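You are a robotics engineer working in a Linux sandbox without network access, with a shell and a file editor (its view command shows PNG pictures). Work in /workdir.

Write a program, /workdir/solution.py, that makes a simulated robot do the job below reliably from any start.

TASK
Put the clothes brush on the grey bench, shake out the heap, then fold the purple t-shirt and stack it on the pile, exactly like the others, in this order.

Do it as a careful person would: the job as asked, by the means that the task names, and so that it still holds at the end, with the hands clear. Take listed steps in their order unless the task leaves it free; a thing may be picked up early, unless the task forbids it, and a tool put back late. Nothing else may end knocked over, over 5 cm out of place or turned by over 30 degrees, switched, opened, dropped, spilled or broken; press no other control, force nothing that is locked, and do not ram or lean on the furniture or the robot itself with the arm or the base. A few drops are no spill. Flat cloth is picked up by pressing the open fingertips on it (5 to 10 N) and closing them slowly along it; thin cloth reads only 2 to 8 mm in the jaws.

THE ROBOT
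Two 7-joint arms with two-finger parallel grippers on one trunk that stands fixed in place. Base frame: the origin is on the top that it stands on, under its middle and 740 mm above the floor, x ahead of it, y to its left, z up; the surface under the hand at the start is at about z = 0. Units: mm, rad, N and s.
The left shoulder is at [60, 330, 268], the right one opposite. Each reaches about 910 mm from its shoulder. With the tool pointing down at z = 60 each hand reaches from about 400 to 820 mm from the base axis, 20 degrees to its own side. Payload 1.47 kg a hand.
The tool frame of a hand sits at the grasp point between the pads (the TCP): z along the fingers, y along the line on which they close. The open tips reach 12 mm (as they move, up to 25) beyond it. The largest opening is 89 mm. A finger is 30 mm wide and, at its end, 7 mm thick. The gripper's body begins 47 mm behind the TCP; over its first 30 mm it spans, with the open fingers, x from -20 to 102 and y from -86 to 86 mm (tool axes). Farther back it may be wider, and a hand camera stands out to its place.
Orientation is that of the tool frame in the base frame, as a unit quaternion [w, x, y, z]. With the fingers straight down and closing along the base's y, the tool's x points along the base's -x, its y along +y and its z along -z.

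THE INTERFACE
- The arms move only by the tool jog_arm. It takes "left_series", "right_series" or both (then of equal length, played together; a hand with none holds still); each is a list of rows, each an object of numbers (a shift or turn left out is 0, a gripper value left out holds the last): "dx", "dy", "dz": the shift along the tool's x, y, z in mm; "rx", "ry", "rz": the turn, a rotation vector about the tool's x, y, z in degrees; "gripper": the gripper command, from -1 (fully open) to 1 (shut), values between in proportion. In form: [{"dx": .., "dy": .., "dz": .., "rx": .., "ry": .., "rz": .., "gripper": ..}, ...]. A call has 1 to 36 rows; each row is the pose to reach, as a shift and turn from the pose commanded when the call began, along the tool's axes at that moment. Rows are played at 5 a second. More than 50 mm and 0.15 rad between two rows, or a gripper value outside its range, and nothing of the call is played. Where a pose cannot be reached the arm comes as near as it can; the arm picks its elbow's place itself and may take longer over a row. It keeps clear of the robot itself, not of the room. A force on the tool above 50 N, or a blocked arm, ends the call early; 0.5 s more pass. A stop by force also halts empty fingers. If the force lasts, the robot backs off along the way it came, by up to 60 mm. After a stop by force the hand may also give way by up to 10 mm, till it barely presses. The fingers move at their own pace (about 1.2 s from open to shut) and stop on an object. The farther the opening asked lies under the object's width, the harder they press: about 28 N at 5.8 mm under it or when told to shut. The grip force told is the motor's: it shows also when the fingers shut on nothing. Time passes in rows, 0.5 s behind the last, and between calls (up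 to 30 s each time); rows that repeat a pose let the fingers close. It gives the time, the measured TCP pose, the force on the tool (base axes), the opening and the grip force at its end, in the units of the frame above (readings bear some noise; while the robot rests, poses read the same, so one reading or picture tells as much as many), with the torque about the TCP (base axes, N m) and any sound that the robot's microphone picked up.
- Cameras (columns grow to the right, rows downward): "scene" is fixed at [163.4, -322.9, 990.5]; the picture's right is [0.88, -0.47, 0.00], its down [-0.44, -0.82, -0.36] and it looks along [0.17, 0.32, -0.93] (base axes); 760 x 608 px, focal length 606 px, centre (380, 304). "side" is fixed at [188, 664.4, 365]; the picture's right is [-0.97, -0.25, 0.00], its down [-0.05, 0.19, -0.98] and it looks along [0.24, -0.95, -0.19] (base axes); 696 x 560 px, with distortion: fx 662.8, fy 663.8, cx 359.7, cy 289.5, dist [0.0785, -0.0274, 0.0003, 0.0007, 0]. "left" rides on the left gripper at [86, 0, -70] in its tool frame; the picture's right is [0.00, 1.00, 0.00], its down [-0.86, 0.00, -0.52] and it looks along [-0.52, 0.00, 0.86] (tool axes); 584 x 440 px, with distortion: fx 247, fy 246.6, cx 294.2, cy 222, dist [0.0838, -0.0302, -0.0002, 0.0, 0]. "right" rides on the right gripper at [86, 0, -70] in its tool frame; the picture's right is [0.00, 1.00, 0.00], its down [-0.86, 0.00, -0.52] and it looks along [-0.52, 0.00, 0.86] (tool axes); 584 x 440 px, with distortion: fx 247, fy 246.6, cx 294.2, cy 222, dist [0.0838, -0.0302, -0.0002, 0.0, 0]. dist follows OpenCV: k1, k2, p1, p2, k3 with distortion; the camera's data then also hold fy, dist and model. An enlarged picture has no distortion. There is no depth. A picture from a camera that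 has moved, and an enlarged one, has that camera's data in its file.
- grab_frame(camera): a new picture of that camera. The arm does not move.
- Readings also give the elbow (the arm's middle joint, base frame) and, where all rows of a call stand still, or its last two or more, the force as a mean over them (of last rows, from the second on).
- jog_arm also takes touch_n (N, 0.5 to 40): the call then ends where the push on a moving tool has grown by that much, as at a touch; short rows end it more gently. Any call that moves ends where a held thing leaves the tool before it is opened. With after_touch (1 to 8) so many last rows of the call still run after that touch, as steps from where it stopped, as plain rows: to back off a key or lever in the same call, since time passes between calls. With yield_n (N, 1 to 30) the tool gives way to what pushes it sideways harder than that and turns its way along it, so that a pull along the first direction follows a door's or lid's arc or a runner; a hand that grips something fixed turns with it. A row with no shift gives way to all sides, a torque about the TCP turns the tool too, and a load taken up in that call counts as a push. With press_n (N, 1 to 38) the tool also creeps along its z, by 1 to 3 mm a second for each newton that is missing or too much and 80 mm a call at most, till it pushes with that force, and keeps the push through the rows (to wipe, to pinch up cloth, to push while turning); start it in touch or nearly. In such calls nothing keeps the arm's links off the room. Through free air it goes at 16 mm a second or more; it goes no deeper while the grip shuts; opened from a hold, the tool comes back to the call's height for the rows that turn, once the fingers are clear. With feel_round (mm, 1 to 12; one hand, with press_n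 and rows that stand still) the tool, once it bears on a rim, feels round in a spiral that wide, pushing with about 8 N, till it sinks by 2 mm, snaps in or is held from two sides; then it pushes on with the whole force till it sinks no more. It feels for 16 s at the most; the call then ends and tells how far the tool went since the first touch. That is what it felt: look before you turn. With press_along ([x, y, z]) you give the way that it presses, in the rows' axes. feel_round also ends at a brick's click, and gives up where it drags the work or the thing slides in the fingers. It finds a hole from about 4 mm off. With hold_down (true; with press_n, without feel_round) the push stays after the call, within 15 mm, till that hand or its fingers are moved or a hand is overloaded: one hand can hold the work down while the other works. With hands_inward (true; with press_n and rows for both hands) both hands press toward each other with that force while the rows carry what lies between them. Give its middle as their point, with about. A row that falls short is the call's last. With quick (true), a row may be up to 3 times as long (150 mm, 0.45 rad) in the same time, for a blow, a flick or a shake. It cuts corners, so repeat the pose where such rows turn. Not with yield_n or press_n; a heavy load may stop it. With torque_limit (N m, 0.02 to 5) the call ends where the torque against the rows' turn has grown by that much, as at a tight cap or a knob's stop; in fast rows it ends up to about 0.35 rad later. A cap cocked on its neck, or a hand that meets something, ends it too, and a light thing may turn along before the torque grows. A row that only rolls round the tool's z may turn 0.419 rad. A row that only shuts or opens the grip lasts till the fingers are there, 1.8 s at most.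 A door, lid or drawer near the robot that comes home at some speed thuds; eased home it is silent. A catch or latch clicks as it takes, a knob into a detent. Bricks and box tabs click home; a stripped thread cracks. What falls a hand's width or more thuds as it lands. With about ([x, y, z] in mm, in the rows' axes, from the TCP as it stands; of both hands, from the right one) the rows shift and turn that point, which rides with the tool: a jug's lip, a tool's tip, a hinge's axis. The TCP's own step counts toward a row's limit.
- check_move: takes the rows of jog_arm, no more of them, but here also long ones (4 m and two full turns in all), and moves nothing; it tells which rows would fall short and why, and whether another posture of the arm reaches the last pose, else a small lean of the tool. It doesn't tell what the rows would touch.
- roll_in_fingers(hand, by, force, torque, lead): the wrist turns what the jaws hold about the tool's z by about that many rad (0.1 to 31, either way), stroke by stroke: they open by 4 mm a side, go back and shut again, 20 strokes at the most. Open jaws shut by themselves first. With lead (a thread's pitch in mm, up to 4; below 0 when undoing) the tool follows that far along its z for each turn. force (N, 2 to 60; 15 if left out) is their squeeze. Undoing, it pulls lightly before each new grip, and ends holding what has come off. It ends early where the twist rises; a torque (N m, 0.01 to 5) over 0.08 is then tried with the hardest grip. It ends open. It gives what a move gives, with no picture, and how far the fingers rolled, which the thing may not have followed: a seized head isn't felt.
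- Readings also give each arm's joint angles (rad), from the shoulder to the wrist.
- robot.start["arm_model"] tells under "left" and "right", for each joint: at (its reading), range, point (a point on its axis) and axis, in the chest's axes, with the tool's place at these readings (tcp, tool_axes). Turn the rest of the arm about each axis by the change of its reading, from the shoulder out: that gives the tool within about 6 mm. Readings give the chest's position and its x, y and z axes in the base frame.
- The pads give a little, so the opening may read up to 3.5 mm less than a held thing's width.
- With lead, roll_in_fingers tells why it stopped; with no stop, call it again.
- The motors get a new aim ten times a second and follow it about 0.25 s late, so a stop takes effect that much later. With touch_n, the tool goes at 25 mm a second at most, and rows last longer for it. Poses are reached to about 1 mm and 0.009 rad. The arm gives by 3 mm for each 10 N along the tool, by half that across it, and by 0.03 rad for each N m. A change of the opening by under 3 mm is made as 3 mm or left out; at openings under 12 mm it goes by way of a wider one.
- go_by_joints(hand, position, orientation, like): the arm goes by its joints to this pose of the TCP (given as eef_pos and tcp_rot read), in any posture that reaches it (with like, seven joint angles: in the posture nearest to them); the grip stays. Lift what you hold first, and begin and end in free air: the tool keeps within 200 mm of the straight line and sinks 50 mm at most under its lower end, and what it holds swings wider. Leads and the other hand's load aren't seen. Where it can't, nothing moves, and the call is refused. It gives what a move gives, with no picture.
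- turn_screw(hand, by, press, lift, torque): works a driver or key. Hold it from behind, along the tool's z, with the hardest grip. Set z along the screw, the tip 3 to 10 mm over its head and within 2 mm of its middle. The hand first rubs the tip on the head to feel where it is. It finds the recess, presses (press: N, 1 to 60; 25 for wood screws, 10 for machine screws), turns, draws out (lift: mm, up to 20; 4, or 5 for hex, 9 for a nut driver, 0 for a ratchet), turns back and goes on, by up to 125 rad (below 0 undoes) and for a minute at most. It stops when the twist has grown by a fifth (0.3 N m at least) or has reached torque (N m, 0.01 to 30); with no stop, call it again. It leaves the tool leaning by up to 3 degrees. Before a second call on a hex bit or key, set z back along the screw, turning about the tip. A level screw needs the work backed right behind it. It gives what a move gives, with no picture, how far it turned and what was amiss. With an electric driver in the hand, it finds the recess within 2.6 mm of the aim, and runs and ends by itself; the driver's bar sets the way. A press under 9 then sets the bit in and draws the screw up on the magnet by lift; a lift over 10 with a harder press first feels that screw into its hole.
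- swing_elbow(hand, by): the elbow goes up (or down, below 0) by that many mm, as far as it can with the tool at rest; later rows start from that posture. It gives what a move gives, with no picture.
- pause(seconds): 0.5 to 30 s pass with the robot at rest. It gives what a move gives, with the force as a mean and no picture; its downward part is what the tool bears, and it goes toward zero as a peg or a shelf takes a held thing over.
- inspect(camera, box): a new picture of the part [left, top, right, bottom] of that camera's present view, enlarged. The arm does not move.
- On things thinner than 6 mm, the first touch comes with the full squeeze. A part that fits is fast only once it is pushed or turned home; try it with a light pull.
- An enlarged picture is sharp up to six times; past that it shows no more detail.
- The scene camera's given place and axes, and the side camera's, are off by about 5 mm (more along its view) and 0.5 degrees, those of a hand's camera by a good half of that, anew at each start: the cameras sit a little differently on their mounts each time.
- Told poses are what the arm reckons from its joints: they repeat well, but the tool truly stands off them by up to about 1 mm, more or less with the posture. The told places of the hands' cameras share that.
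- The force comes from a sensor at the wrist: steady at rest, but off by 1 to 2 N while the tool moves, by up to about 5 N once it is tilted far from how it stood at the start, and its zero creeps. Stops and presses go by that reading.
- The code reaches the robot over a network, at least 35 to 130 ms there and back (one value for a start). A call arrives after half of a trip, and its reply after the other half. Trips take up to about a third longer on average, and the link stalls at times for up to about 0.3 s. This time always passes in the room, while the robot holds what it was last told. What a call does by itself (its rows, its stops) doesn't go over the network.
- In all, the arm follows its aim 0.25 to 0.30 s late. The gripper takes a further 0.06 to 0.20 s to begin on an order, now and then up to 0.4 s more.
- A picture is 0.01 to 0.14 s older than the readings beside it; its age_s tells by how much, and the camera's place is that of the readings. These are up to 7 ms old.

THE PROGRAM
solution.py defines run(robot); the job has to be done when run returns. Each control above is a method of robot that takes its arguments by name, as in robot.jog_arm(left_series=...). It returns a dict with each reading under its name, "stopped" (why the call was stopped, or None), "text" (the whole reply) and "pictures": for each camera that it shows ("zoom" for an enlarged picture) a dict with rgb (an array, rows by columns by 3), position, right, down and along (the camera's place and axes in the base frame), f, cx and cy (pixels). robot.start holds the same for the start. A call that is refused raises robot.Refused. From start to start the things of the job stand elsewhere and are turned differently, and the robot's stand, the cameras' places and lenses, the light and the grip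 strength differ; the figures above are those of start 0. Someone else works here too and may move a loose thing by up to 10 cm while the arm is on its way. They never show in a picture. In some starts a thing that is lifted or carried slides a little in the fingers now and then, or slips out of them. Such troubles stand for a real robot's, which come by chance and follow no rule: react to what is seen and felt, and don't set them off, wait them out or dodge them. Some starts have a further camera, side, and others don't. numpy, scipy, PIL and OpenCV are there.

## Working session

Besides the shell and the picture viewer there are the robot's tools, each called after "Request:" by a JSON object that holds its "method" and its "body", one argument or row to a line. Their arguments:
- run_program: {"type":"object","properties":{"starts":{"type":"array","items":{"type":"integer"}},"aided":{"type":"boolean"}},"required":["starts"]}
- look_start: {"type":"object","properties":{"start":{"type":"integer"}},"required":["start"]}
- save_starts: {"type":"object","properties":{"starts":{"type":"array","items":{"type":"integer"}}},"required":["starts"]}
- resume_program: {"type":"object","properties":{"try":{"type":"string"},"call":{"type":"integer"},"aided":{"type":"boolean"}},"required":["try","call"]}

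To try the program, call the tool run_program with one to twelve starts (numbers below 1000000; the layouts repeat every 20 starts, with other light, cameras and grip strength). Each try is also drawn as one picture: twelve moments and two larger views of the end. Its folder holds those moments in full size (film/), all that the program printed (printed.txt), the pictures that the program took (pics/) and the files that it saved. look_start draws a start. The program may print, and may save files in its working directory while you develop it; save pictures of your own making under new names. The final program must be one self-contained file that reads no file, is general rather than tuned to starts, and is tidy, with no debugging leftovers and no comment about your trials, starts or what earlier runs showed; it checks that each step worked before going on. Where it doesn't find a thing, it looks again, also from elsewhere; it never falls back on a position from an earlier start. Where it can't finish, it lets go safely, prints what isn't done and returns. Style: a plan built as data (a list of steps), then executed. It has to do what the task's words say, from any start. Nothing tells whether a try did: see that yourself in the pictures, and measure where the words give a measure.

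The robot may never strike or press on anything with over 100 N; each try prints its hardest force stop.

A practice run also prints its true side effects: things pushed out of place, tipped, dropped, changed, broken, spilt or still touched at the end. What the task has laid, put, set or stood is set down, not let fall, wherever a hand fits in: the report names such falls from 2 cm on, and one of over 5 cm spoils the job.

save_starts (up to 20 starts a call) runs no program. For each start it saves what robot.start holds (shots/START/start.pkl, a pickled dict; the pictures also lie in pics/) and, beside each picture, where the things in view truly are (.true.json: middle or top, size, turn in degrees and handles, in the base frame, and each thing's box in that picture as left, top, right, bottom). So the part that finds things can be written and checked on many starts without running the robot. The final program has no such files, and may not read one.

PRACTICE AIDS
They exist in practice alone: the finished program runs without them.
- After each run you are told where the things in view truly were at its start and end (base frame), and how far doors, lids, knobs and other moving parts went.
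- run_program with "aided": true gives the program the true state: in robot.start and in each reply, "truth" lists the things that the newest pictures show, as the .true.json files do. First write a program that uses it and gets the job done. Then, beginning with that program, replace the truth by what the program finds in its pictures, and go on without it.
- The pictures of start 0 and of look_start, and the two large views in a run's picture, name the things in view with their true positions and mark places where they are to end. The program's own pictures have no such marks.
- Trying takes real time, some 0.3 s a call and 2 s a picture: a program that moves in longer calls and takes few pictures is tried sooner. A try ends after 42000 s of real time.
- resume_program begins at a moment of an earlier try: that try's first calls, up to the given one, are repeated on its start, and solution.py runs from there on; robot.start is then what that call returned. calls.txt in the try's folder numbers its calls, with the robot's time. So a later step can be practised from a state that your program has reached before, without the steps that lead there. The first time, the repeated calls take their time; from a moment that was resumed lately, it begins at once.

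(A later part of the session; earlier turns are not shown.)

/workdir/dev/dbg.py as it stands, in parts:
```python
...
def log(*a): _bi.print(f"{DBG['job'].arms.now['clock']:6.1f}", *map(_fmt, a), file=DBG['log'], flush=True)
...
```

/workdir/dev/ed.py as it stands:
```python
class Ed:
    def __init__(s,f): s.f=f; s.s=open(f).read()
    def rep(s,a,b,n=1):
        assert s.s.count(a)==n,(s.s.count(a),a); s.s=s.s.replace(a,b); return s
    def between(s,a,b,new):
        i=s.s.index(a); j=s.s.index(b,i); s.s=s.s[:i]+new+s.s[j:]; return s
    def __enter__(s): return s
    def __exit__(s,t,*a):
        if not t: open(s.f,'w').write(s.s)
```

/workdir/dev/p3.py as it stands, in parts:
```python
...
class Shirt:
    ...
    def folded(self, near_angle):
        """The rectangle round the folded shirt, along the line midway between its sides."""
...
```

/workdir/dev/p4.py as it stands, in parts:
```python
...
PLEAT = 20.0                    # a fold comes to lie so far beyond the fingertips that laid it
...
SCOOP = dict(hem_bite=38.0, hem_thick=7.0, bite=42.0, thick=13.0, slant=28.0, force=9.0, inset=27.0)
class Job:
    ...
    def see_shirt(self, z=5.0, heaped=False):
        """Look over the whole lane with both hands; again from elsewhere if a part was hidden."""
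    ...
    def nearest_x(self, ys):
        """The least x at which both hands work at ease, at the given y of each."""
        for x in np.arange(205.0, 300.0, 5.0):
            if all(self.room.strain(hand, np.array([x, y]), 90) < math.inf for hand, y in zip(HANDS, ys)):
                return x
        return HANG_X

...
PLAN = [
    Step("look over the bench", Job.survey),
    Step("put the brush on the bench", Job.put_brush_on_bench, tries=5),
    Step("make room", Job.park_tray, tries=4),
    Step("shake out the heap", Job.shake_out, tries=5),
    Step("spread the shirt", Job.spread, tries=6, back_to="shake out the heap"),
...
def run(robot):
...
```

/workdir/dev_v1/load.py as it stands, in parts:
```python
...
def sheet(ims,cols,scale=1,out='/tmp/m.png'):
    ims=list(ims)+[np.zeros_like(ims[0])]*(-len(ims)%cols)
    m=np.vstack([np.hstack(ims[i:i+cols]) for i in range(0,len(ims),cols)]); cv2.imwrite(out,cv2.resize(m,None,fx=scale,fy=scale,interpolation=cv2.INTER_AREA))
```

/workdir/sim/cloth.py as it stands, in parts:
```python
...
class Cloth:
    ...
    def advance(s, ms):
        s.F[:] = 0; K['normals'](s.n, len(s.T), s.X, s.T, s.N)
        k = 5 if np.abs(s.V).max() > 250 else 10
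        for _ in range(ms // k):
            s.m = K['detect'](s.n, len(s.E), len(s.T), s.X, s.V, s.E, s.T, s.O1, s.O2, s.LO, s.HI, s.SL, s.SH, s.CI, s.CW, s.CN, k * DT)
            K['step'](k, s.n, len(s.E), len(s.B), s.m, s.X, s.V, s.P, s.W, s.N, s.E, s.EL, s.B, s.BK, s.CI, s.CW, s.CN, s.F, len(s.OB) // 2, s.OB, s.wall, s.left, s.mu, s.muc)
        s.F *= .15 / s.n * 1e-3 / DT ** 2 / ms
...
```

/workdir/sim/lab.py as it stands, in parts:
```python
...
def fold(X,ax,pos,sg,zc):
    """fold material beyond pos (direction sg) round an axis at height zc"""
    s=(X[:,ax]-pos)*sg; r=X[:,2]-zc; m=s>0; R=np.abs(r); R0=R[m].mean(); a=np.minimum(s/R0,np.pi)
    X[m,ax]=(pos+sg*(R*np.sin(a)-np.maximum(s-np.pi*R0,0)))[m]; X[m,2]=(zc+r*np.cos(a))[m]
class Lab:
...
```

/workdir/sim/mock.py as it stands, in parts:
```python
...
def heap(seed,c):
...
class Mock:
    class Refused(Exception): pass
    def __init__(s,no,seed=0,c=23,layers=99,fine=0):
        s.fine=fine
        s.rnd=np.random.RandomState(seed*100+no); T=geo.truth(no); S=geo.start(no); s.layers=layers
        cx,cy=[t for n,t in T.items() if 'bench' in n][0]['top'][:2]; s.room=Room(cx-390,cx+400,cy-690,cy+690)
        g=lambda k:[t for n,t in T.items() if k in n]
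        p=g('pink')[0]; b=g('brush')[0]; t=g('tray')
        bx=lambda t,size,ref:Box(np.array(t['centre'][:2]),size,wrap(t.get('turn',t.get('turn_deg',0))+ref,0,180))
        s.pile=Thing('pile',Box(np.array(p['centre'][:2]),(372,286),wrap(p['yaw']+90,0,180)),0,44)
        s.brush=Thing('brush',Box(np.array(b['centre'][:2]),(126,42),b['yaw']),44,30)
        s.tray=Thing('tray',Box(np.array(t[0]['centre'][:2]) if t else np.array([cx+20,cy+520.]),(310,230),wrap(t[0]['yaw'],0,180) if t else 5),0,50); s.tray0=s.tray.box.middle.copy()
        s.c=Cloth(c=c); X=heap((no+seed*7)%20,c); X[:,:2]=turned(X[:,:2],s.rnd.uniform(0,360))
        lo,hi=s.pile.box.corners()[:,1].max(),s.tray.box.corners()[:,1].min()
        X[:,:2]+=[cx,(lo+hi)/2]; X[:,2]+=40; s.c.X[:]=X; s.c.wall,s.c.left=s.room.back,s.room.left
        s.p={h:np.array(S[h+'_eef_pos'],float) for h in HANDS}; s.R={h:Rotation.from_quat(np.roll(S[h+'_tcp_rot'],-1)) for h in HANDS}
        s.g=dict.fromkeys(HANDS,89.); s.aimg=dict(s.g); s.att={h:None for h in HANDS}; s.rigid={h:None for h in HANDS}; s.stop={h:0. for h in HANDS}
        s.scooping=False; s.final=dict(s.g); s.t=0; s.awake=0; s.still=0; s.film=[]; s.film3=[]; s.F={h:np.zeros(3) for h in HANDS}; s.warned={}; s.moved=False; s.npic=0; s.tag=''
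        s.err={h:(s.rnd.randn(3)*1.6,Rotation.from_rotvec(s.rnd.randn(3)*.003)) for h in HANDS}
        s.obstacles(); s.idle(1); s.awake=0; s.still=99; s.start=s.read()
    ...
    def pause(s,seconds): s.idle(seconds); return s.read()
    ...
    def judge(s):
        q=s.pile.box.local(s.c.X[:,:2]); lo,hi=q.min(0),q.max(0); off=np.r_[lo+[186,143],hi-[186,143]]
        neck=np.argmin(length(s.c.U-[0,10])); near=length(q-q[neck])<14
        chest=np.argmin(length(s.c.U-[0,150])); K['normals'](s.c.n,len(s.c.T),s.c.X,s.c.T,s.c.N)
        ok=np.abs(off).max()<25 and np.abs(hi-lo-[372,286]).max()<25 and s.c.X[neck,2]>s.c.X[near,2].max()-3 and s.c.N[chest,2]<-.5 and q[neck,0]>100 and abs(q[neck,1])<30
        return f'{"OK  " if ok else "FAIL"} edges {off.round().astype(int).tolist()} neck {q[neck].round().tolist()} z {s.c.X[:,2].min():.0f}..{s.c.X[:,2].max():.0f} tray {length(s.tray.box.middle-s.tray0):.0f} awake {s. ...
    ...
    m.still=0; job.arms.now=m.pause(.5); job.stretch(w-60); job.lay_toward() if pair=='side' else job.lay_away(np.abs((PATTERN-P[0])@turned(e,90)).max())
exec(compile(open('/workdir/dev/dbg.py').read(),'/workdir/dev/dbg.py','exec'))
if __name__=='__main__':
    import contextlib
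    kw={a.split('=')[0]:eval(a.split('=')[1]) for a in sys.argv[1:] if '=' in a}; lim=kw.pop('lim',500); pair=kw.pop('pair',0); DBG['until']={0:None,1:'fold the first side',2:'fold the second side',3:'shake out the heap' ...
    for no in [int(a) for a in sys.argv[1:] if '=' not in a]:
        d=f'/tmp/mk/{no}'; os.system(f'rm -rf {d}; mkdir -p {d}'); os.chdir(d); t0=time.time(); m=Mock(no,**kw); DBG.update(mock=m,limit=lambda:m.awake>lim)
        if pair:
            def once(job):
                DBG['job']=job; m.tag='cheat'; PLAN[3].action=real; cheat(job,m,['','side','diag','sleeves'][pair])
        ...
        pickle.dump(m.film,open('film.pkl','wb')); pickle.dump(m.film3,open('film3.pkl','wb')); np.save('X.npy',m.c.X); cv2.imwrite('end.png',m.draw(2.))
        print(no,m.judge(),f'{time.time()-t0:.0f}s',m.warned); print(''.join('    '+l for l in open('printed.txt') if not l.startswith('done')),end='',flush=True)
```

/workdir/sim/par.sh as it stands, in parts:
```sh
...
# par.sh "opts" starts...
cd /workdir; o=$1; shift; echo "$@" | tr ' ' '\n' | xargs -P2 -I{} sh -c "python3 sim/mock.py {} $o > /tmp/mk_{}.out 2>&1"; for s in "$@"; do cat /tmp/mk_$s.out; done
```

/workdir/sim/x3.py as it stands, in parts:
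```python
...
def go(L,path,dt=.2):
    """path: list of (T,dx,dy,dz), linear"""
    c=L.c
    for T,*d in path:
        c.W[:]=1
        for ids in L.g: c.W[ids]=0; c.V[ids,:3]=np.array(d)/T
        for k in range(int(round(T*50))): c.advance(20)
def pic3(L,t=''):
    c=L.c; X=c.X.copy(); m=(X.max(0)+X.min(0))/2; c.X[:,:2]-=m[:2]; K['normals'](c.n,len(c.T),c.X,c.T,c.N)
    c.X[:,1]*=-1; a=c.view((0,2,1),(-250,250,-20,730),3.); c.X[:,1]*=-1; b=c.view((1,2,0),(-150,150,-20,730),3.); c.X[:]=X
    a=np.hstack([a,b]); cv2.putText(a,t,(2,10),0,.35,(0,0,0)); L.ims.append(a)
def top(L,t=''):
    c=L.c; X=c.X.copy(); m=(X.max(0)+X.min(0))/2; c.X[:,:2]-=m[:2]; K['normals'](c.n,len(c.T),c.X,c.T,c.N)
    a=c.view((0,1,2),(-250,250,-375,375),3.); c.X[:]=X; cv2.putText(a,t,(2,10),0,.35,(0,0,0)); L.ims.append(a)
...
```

View /tmp/m.png

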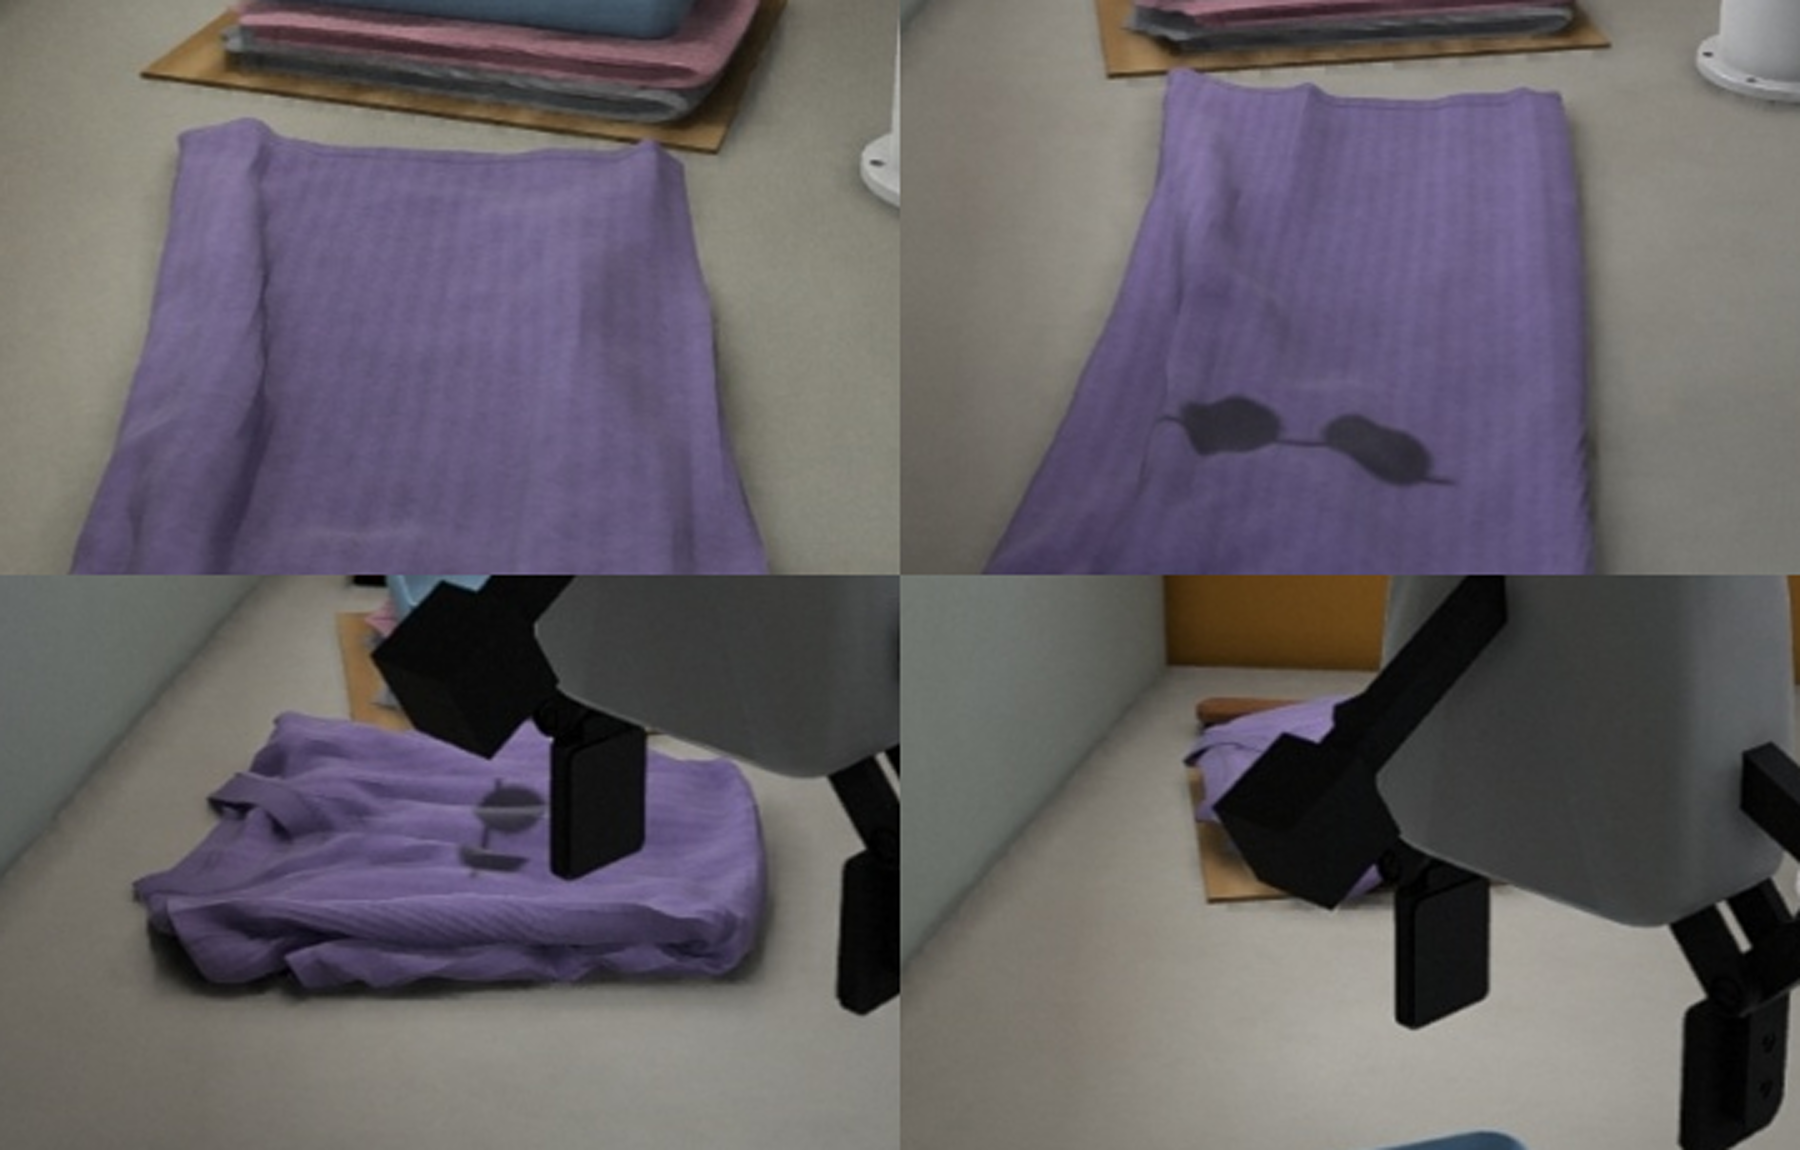

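```bash
cd /workdir && cat sim/x3.py | head -14; python3 - <<'E'
import sys; sys.path.insert(0,'dev')
from ed import Ed
with Ed('sim/mock.py') as e:
    e.rep("exec(compile(open('/workdir/dev/dbg.py')","""def cheat_strip(job,m,w=272,off=0):
    from lab import fold
    fn=f'/tmp/cs_{m.cc}_{w}_{off}.npy'; c=m.c
    if not os.path.exists(fn):
        q=Cloth(c=m.cc); X=q.X; X[:,2]=40; fold(X,0,w/2-12+off,1,33); fold(X,0,-w/2+20+off,-1,25); X[:,2]=X[:,2].max()+2-X[:,2]; X[:,1]*=-1
        for _ in range(110): q.advance(20)
        np.save(fn,X)
    X=np.load(fn); X[:,0]+=job.nearest_x([job.hem_y+600,job.hem_y+25])-PLEAT-X[:,0].min(); X[:,1]+=job.hem_y-X[:,1].min(); c.X[:]=X; c.V[:]=0; m.still=0; job.arms.now=m.pause(.3)
    job.seen=job.see_shirt(z=8); job.strip=job.seen.folded(90); log('STRIP',job.strip)
exec(compile(open('/workdir/dev/dbg.py')""")
    e.rep("s.fine=fine\n","s.fine=fine; s.cc=c\n")
    e.rep("c=23,layers","c=20,layers")
    e.rep("X=heap((no+seed*7)%20,c)","X=heap((no+seed*7)%20,23)")
    e.rep("pair=kw.pop('pair',0);","pair=kw.pop('pair',0); W=kw.pop('w',272); OFF=kw.pop('off',0); OUT=kw.pop('out',''); SCOOP.update({k:kw.pop(k) for k in list(kw) if k in SCOOP});")
    e.rep("d=f'/tmp/mk/{no}'","d=f'/tmp/mk/{no}{OUT}'")
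    e.rep("        if pair:\n","""        if pair==4:
            PLAN[3].action=lambda job:cheat_strip(job,m,W,OFF)
            for k in (4,5,6): PLAN[k].action=lambda job:None
            PLAN[7].tries=1
        elif pair:
""")
    e.rep("print(no,m.judge()","print(no,[l.split('Box')[1].split('), ')[0].split('(')[-1] for l in open('log.txt') if 'STRIP' in l or ('check_shape' in l and '(90, 90)' not in l and '(70, 45)' not in l)],m.judge()")
E
time sim/par.sh "lim=130 pair=4 fine=20" 0 3 4 7 | tail -40; python3 sim/film3.py 3 2 74 3
```

```text
from lab import *
from multiprocessing import Pool
def go(L,path,dt=.2):
    """path: list of (T,dx,dy,dz), linear"""
    c=L.c
    for T,*d in path:
        c.W[:]=1
        for ids in L.g: c.W[ids]=0; c.V[ids,:3]=np.array(d)/T
        for k in range(int(round(T*50))): c.advance(20)
def pic3(L,t=''):
    c=L.c; X=c.X.copy(); m=(X.max(0)+X.min(0))/2; c.X[:,:2]-=m[:2]; K['normals'](c.n,len(c.T),c.X,c.T,c.N)
    c.X[:,1]*=-1; a=c.view((0,2,1),(-250,250,-20,730),3.); c.X[:,1]*=-1; b=c.view((1,2,0),(-150,150,-20,730),3.); c.X[:]=X
    a=np.hstack([a,b]); cv2.putText(a,t,(2,10),0,.35,(0,0,0)); L.ims.append(a)
def top(L,t=''):
0 ['653.2, 271.5', '327.4, 293.1', '318.8, 342.5'] FAIL edges [40, -69, -11, 9] neck [97.0, -11.0] z 1..104 tray 988 awake 32s t 126 pics 15 30s {}
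    could not stack the shirt on the pile: the shirt does not lie square on the pile
    not done: stack the shirt on the pile, put the tray back, clear the hands
3 ['664.6, 266.8', '340.8, 295.5', '309.3, 305.8'] FAIL edges [38, -22, -12, 8] neck [92.0, -1.0] z 30..99 tray 978 awake 27s t 127 pics 17 28s {}
    could not stack the shirt on the pile: the shirt does not lie square on the pile
    not done: stack the shirt on the pile, put the tray back, clear the hands
4 ['661.7, 266.5', '346.0, 313.1', '330.4, 302.9'] FAIL edges [42, 14, 3, 54] neck [81.0, 8.0] z 1..81 tray 166 awake 32s t 117 pics 17 29s {'base right': (-52, 101, 'stack the shirt on the pile')}
    could not stack the shirt on the pile: the shirt does not lie square on the pile
    not done: stack the shirt on the pile, put the tray back, clear the hands
7 ['658.6, 265.6'] FAIL edges [-79, 423, -104, 824] neck [-141.0, 924.0] z -5..19 tray 969 awake 0s t 76 pics 11 5s {'base right': (-3, 70, 'make room')}
    could not fold the hem over: the place to scoop is out of reach
    not done: fold the hem over, stack the shirt on the pile, put the tray back, clear the hands
68
real	0m59.991s
user	1m30.663s
sys	0m1.701s
```

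View /tmp/m.png

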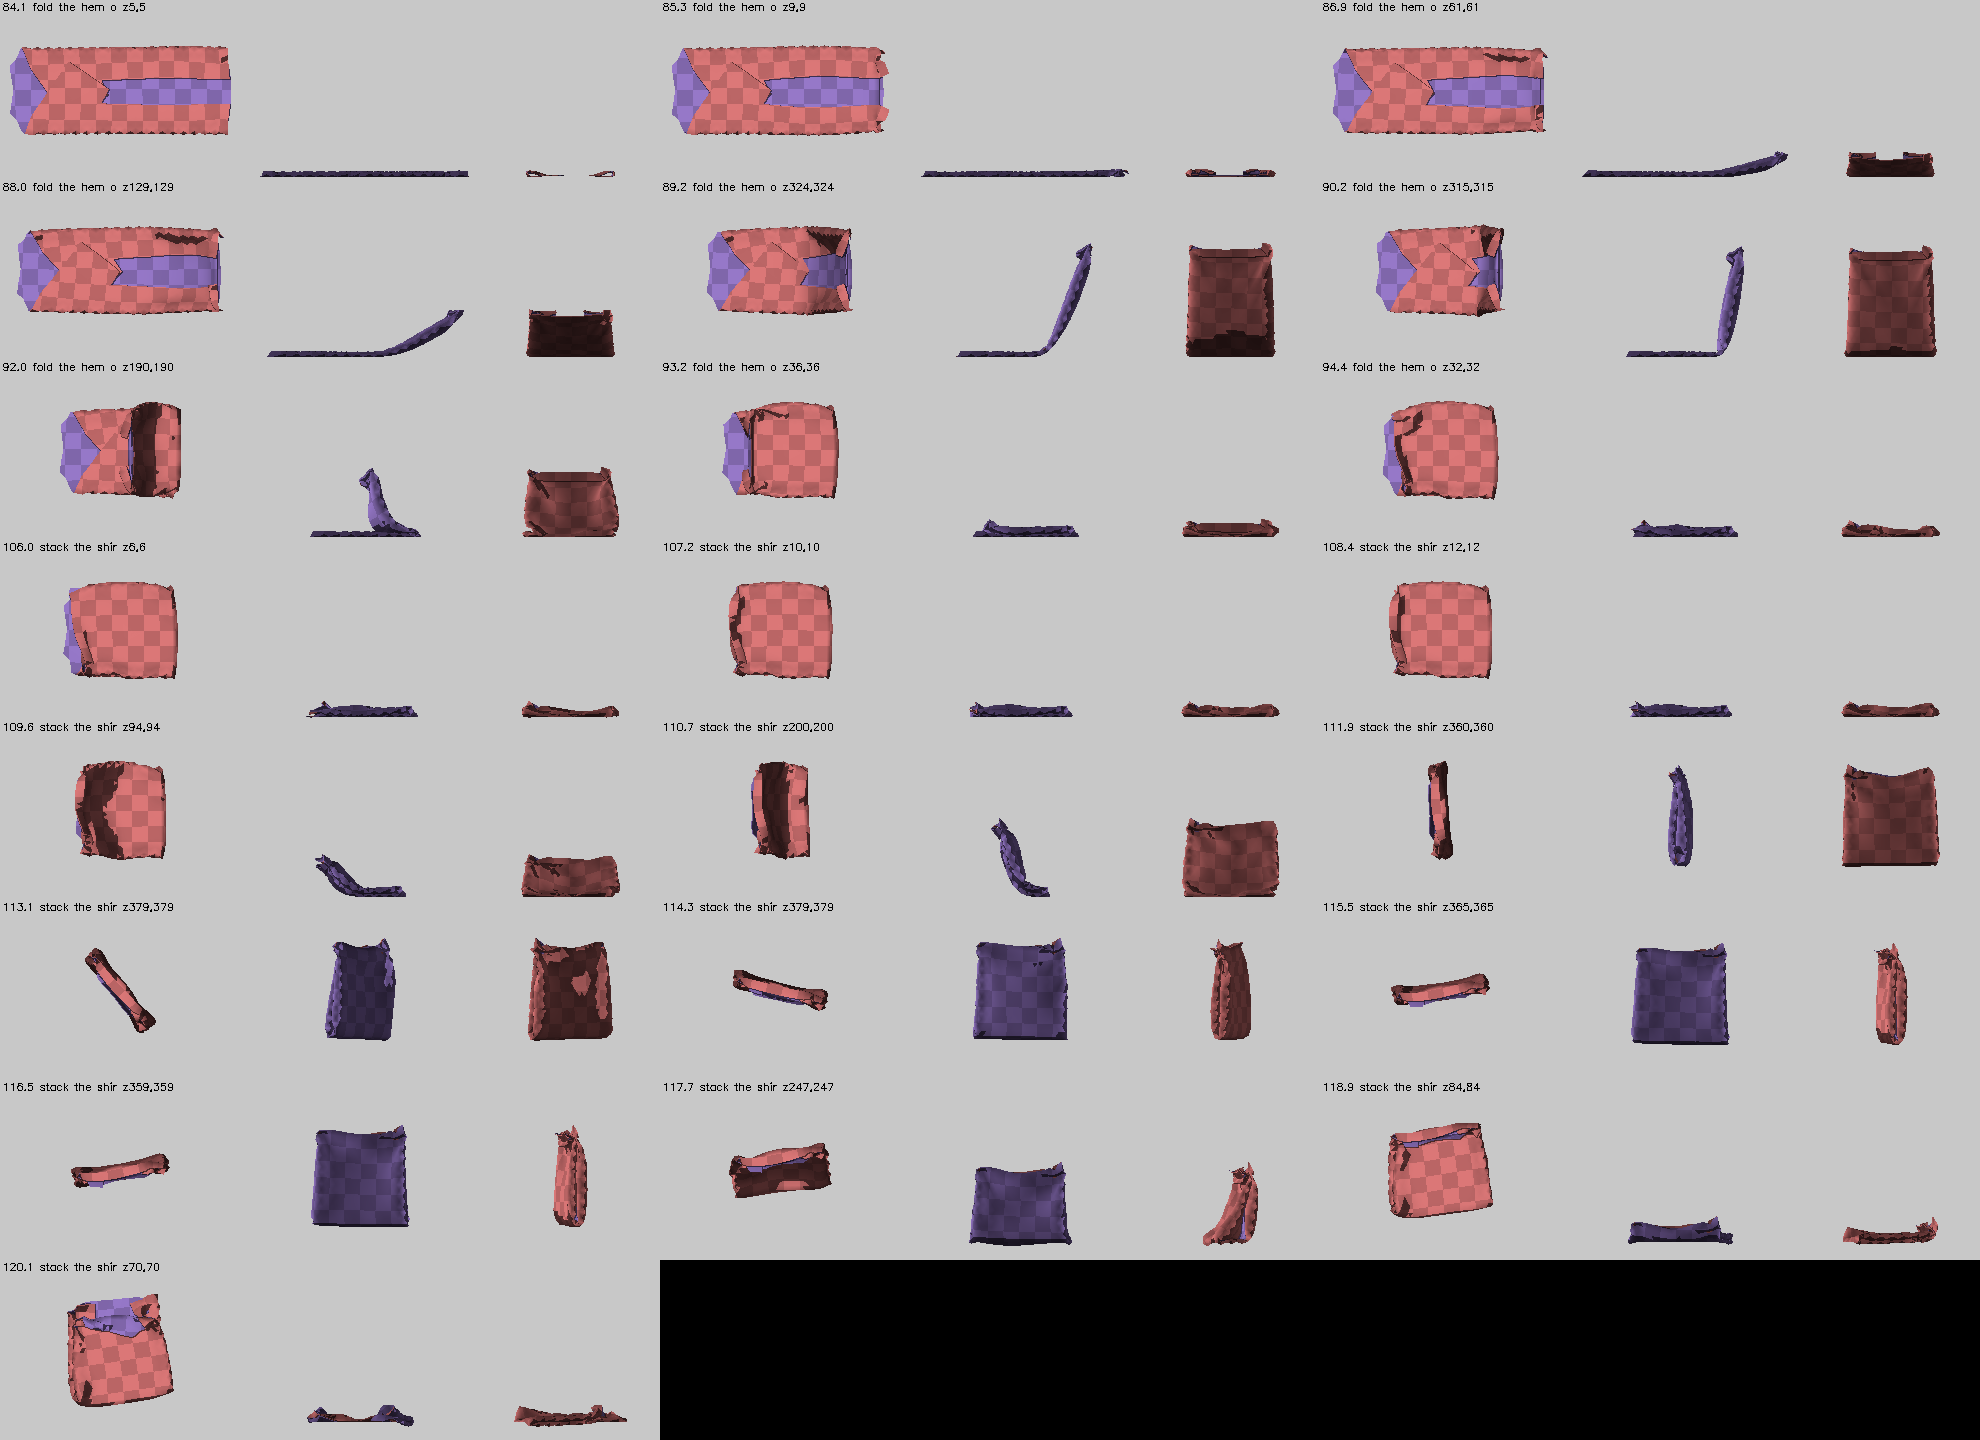

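```bash
cd /workdir/sim && cat > x6.py <<'E'
from x3 import *
def dstrip(c,w=270):
    L=Lab(c); fn=f'/tmp/ds_{c}_{w}.npy'
    if not os.path.exists(fn):
        X=L.c.X; X[:,2]=40; fold(X,0,w/2-8,1,33); fold(X,0,-w/2+16,-1,25); X[:,2]=X[:,2].max()+2-X[:,2]; X[:,0]*=-1; L.run(2.2); np.save(fn,X)
    L.c.X[:]=np.load(fn); L.c.V[:]=0; L.run(.1); return L
def grabxy(L,pts,r=(17,14)):
    L.g=[np.nonzero((np.abs(L.c.X[:,:2]-p)<r).all(1))[0] for p in pts]
def way(L,pts,v=200):
    for y,z in pts:
        p=L.c.X[L.g[0],1:3].mean(0); d=np.array([y,z])-p; go(L,[(max(.04,round(np.hypot(*d)/v*50)/50),0,*d)])
def wd(L):
    X,U=L.c.X,L.c.U[:,1]; return [round(float(np.ptp(X[(U>a)&(U<a+110),0]))) for a in range(0,660,110)],round(float(np.ptp(X[:,1])))
def circ(R,a0,a1,yc,zs=1): return [(yc+R*np.cos(a),12+zs*R*np.sin(a)) for a in np.radians(np.linspace(a0,a1,8))]
P={'arc1':lambda:circ(280,15,178,358),'arc.8':lambda:circ(280,15,178,358,.8),'arc.6':lambda:circ(280,15,178,358,.6),'arc.4':lambda:circ(280,15,178,358,.4),
   'now':lambda:[(640,40),(720,330),(650,315),(590,275),(445,185),(355,80),(320,30)],
   'drag':lambda:[(640,40),(860,90)]+circ(280,25,178,578),
   'dragz':lambda:[(640,40),(720,280)]+circ(280,80,178,560),
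   'drag.6':lambda:[(640,40),(860,90)]+circ(280,35,178,578,.6)}
def trial(a):
    c,k,v,inset=a; L=dstrip(c); X=L.c.X; w0=wd(L); m=X[:,1]>600
    grabxy(L,[(X[m,0].min()+inset,640),(X[m,0].max()-inset,640)]); p=P[k](); n=len(p)
    way(L,p[:n-4],v); pic3(L,str(a)); way(L,p[n-4:],v); L.run(.2); L.g=[]; L.run(.6); top(L,str(a))
    print(a,w0[0][3],wd(L),flush=True); return L.ims
if __name__=='__main__':
    dstrip(20)
    R=Pool(2).map(trial,[(20,k,200,27) for k in P]); sheet([sum(R[i:i+4],[]) for i in range(0,len(R),4)])
E
time python3 x6.py
```

```text
(20, 'arc.8', 200, 27) 271 ([274, 275, 276, 284, 297, 290], 374)
(20, 'arc1', 200, 27) 271 ([272, 275, 280, 295, 320, 319], 359)
(20, 'arc.6', 200, 27) 271 ([272, 274, 274, 276, 276, 275], 378)
(20, 'arc.4', 200, 27) 271 ([275, 274, 274, 277, 269, 271], 378)
(20, 'now', 200, 27) 271 ([269, 272, 284, 293, 299, 287], 380)
(20, 'drag', 200, 27) 271 ([269, 274, 298, 308, 319, 314], 347)
(20, 'dragz', 200, 27) 271 ([268, 272, 291, 302, 323, 321], 357)
(20, 'drag.6', 200, 27) 271 ([268, 274, 289, 298, 295, 281], 378)
real	0m14.145s
user	0m24.078s
sys	0m0.147s
```

View /tmp/m.png

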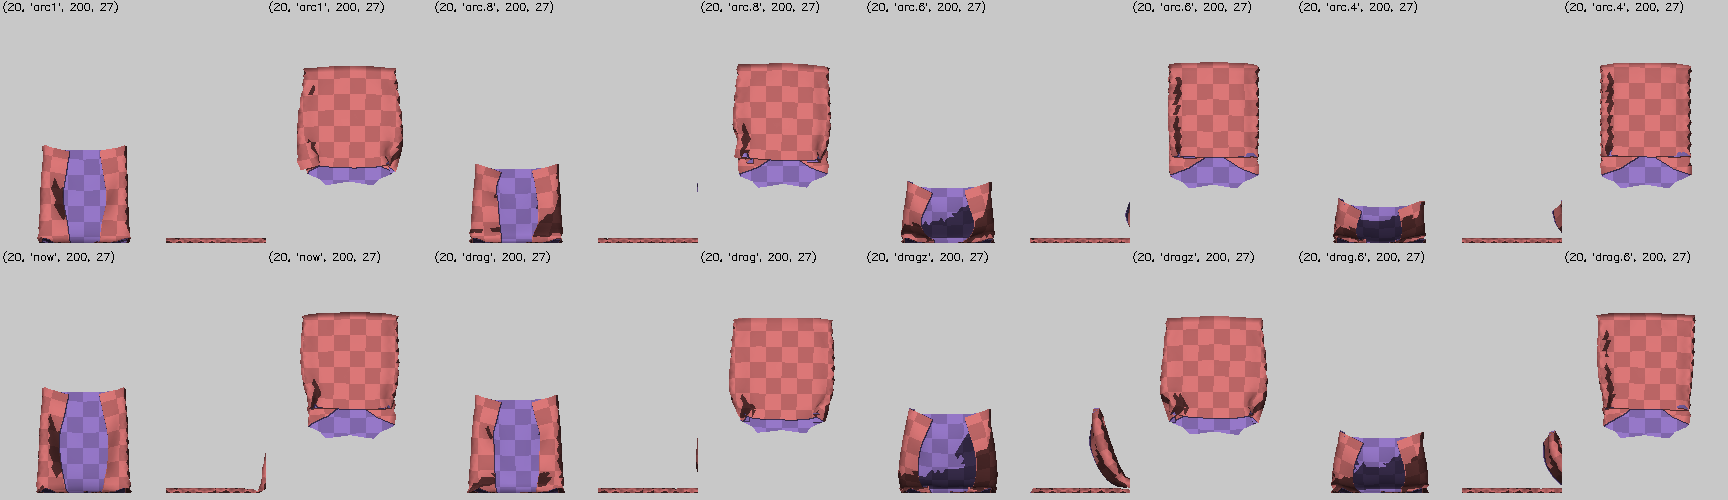

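```bash
cd /workdir/sim && cat > x7.py <<'E'
from x6 import *
def trial(a):
    c,inset,z,v,mu=a; L=dstrip(c); L.c.mu=mu; X=L.c.X; w0=wd(L); m=X[:,1]>600
    grabxy(L,[(X[m,0].min()+inset,640),(X[m,0].max()-inset,640)] if inset else [(0,635)])
    way(L,[(650,z),(990,z)],v); w1=wd(L); top(L,str(a)); way(L,circ(280,20,178,708,.45)); L.run(.2); L.g=[]; L.run(.6); top(L,str(a))
    print(a,w1,wd(L),flush=True); return L.ims
if __name__=='__main__':
    R=Pool(2).map(trial,[(20,i,z,v,.5) for i,z,v in ((27,15,200),(27,60,200),(27,60,80),(45,15,200),(45,60,200),(45,90,200),(70,60,200),(0,60,200))]); sheet([sum(R[i:i+4],[]) for i in range(0,len(R),4)])
E
time python3 x7.py
```

```text
(20, 27, 60, 200, 0.5) ([259, 264, 267, 270, 269, 267], 677) ([267, 274, 289, 302, 291, 281], 378)
(20, 27, 15, 200, 0.5) ([259, 264, 265, 266, 266, 274], 681) ([267, 274, 289, 301, 289, 278], 382)
(20, 45, 15, 200, 0.5) ([259, 264, 263, 263, 263, 275], 680) ([268, 274, 287, 295, 276, 269], 381)
(20, 27, 60, 80, 0.5) ([249, 265, 274, 276, 274, 269], 677) ([257, 274, 295, 314, 297, 281], 380)
(20, 45, 60, 200, 0.5) ([259, 265, 266, 267, 267, 264], 676) ([269, 275, 289, 296, 276, 269], 378)
(20, 45, 90, 200, 0.5) ([258, 265, 267, 268, 266, 264], 669) ([268, 275, 288, 294, 273, 267], 378)
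(20, 70, 60, 200, 0.5) ([259, 265, 266, 266, 264, 251], 680) ([268, 276, 288, 291, 267, 266], 376)
(20, 0, 60, 200, 0.5) ([260, 264, 261, 251, 245, 238], 683) ([268, 275, 292, 297, 290, 189], 362)
real	0m15.759s
user	0m27.533s
sys	0m0.198s
```

View /tmp/m.png

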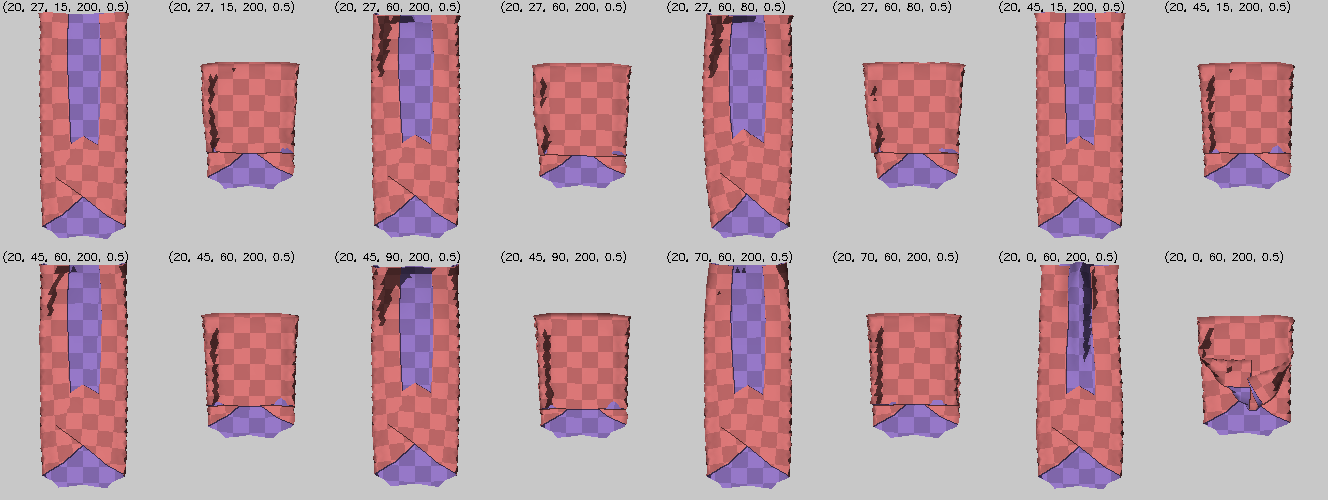

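```bash
cd /workdir/sim && cat > x8.py <<'E'
from x6 import *
def trial(a):
    c,zs,inset,down=a; L=dstrip(c); X=L.c.X; w0=wd(L); m=X[:,1]<120
    grabxy(L,[(X[m,0].min()+inset,down),(X[m,0].max()-inset,down)]); R=352-down
    p=circ(R,165,2,352,zs); way(L,p[:5]); pic3(L,str(a)); way(L,p[5:]); L.run(.2); L.g=[]; L.run(.6); top(L,str(a))
    U=L.c.U; print(a,w0[0][3],wd(L),'hem short',round(X[:,1].max()-X[U[:,1]>645,1].mean()),flush=True); return L.ims
if __name__=='__main__':
    R=Pool(2).map(trial,[(20,z,i,d) for z in (.25,.4,.6,.8) for i,d in ((20,48),(32,60))]); sheet([sum(R[i:i+4],[]) for i in range(0,len(R),4)])
    im=cv2.imread('/tmp/m.png')
E
time python3 x8.py
```

```text
(20, 0.25, 20, 48) 271 ([275, 275, 270, 275, 286, 295], 321) hem short 31
(20, 0.25, 32, 60) 271 ([269, 271, 268, 275, 287, 298], 321) hem short 33
(20, 0.4, 20, 48) 271 ([279, 285, 280, 278, 283, 289], 315) hem short 26
(20, 0.4, 32, 60) 271 ([271, 276, 277, 280, 284, 289], 319) hem short 35
(20, 0.6, 20, 48) 271 ([296, 302, 299, 291, 283, 284], 311) hem short 23
(20, 0.6, 32, 60) 271 ([281, 285, 284, 279, 281, 285], 321) hem short 37
(20, 0.8, 20, 48) 271 ([273, 313, 298, 300, 290, 284], 329) hem short 46
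(20, 0.8, 32, 60) 271 ([278, 292, 295, 291, 284, 276], 321) hem short 51
real	0m14.501s
user	0m24.850s
sys	0m0.276s
```

View /tmp/m.png

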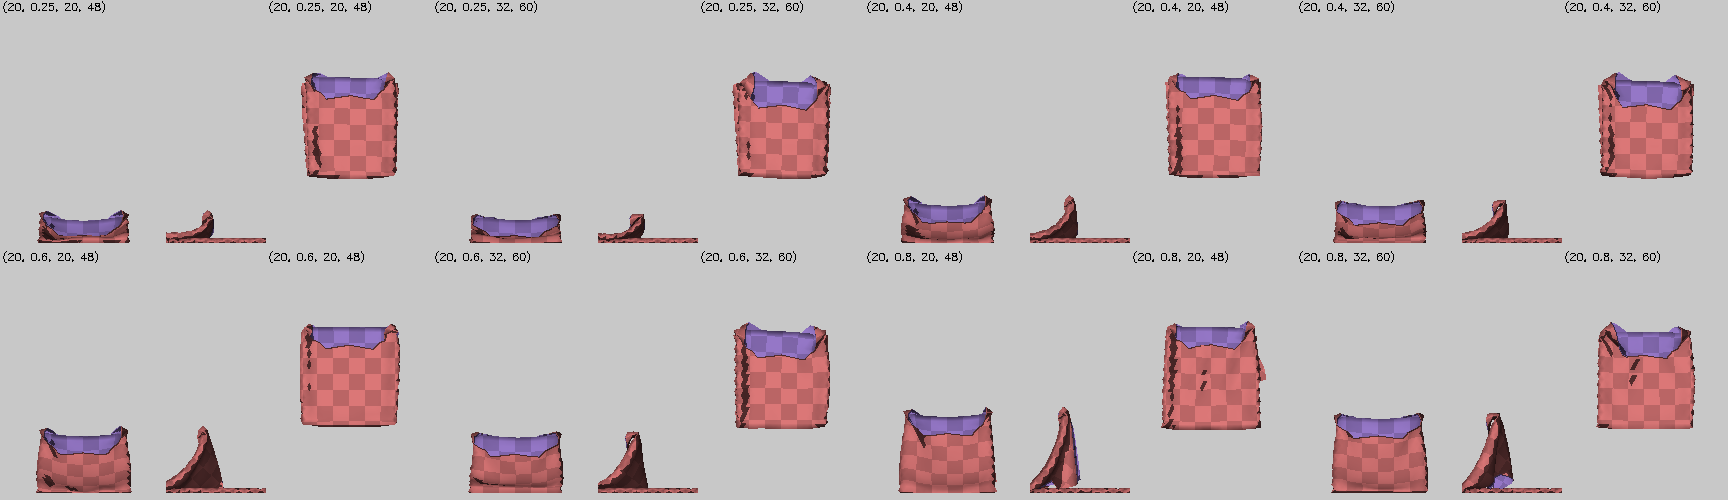

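```bash
cd /workdir; grep -h -i -m3 "short" runs/010_start*/calls.txt runs/009_start*/log.txt runs/009_start*/printed.txt 2>/dev/null | cut -c1-400 | head -12; head -c 1500 runs/010_start13/calls.txt; cat dev/e6.py; cat dev/kin.py
```

```text
1 3.9 s go_by_joints
2 7.4 s go_by_joints
3 7.5 s grab_frame
4 7.7 s grab_frame
5 9.6 s jog_arm
6 10.9 s jog_arm
7 11.0 s grab_frame
8 13.0 s jog_arm
9 13.1 s grab_frame
10 15.8 s jog_arm
11 15.9 s grab_frame
12 17.9 s jog_arm
13 20.6 s jog_arm
14 24.8 s jog_arm
15 28.9 s jog_arm
16 29.9 s jog_arm
17 32.3 s jog_arm
18 36.4 s jog_arm
19 38.4 s jog_arm
20 38.5 s grab_frame
21 41.3 s jog_arm
22 42.8 s jog_arm
23 42.9 s grab_frame
24 44.3 s jog_arm
25 46.6 s jog_arm
26 49.3 s jog_arm
27 51.9 s jog_arm
28 58.2 s jog_arm
29 60.2 s jog_arm
30 62.6 s jog_arm
31 65.5 s jog_arm
32 68.7 s jog_arm
33 68.8 s grab_frame
34 68.9 s grab_frame
35 69.3 s grab_frame
36 69.4 s grab_frame
37 72.6 s jog_arm
38 75.5 s jog_arm
39 84.8 s jog_arm
40 93.5 s jog_arm
41 94.9 s jog_arm
42 95.1 s grab_frame
43 95.2 s grab_frame
44 99.3 s jog_arm
45 102.1 s jog_arm
46 102.2 s grab_frame
47 102.4 s grab_frame
48 102.7 s grab_frame
49 102.8 s grab_frame
50 105.9 s jog_arm
51 108.9 s jog_arm
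52 113.8 s jog_arm
53 121.8 s jog_arm
54 123.2 s jog_arm
55 123.3 s grab_frame
56 123.4 s grab_frame
57 125.7 s jog_arm
58 125.8 s grab_frame
59 128.3 s jog_arm
60 133.4 s jog_arm
61 137.0 s jog_arm
62 141.5 s jog_arm
63 141.7 s grab_frame
64 141.8 s grab_frame
65 145.2 s jog_arm
66 151.9 s jog_arm
67 154.4 s jog_arm
68 154.5 s grab_frame
69 154.6 s grab_frame
70 154.9 s grab_frame
71 155.1 s grab_frame
72 157.9 s jog_arm
73 167.0 s jog_arm
74 170.3 s jog_arm
75 174.2 s jog_arm
76 174.3 s grab_frame
77 174.5 s grab_frame
7
import time
LOG = open('log.txt', 'w')
def log(*a): print(*a, file=LOG, flush=True)
def run(robot):
    A = Arms(robot); S = robot.start
    cx, cy = [t for t in S['truth'] if 'bench' in t['name']][0]['top'][:2]
    A.room = Room(cx - 390, cx + 390, cy - 690, cy + 690)
    def st(tag): log(tag, 'clk', A.now['clock'], A.now['stopped'], *[f"| {A.pose(h).round(1).tolist()} F{A.now[h+'_force']} gap {A.gap(h)} g{A.now[h+'_grip_force']}" for h in HANDS])
    for h in HANDS:
        A.unwind(h, [400, SIDE[h] * 330, 360, 0, 24]); st('unwind')
    T = {t['name']: t for r in (S, robot.grab_frame(camera='left'), robot.grab_frame(camera='right')) for t in r['truth']}
    pl = np.array(T['folded pink t-shirt']['centre'][:2]); tr = np.array(T['laundry tray']['centre'][:2])
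    A.move({'right': [dict(place=pl - [45, 0], z=300, heading=0, lean=22)], 'left': [dict(place=[max(tr[0] - 45, 260), max(tr[1], pl[1] + 500)], z=300, heading=0, lean=22)]}); st('look')
    r = [robot.grab_frame(camera=c) for c in HANDS]
    log({t['name']: t.get('centre', t.get('top')) for q in r for t in q['truth']})
    if cy in (-3, -103):
        P = {'left': np.array([cx + 280, cy + 300]), 'right': np.array([cx + 280, cy + 0])}
        for z0, n in ((6, 2), (30, 2), (30, 0)):
            A.move({h: [dict(z=280), dict(place=P[h], heading=90, opening=60), dict(z=z0, speed=70)] if z0 == 6 else [dict(z=z0, opening=60)] for h in HANDS}); st('hover')
            A.move({h: [{}] * n + [dict(opening=0), {}] for h in HANDS}, speed=STEADY, press_n=6); st('press'); log(A.now['text'][:400])
        A.move({h: [dict(z=30, opening=60)] for h in HANDS})
        for v in (5, 3):
            A.move({h: [dict(z=-15)] for h in HANDS}, speed=v, touch_n=5); st('touch'); log(A.now['text'][:300])
            A.move({h: [dict(z=30)] for h in HANDS})
        A.move({h: [dict(z=250)] for h in HANDS})
class Arm:
    def __init__(s, model, chest):
        s.at = np.array(model['at']); s.range = np.array(model['range'])
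        s.pt = np.array(model['point']) + chest; s.ax = np.array([unit(a) for a in model['axis']])
        s.tcp = np.array(model['tcp']) + chest
        s.R0 = Rot.from_matrix(np.array(model['tool_axes']).T).as_matrix()
    def fk(s, q):
        R, t = np.eye(3), np.zeros(3); P = np.empty((7, 3)); A = np.empty((7, 3))
        M = Rot.from_rotvec(s.ax * (np.asarray(q) - s.at)[:, None]).as_matrix()
        for i in range(7):
            P[i] = R @ s.pt[i] + t; A[i] = R @ s.ax[i]
            R = R @ M[i]; t = P[i] - R @ s.pt[i]
        return R @ s.tcp + t, R @ s.R0, P, A
    def ik(s, p, R, q, n=30):
        q = np.array(q, float)
        for _ in range(n):
            c, C, P, A = s.fk(q)
            e = np.r_[(p - c) / 300., Rot.from_matrix(R @ C.T).as_rotvec()]
            if np.abs(e).max() < 1e-3: break
            J = np.vstack([np.cross(A, c - P).T / 300., A.T])
            d = J.T @ np.linalg.solve(J @ J.T + 1e-3 * np.eye(6), e)
            q = np.clip(q + d * min(1, .3 / np.abs(d).max()), s.range[:, 0], s.range[:, 1])
        return q, np.abs(e).max()
```

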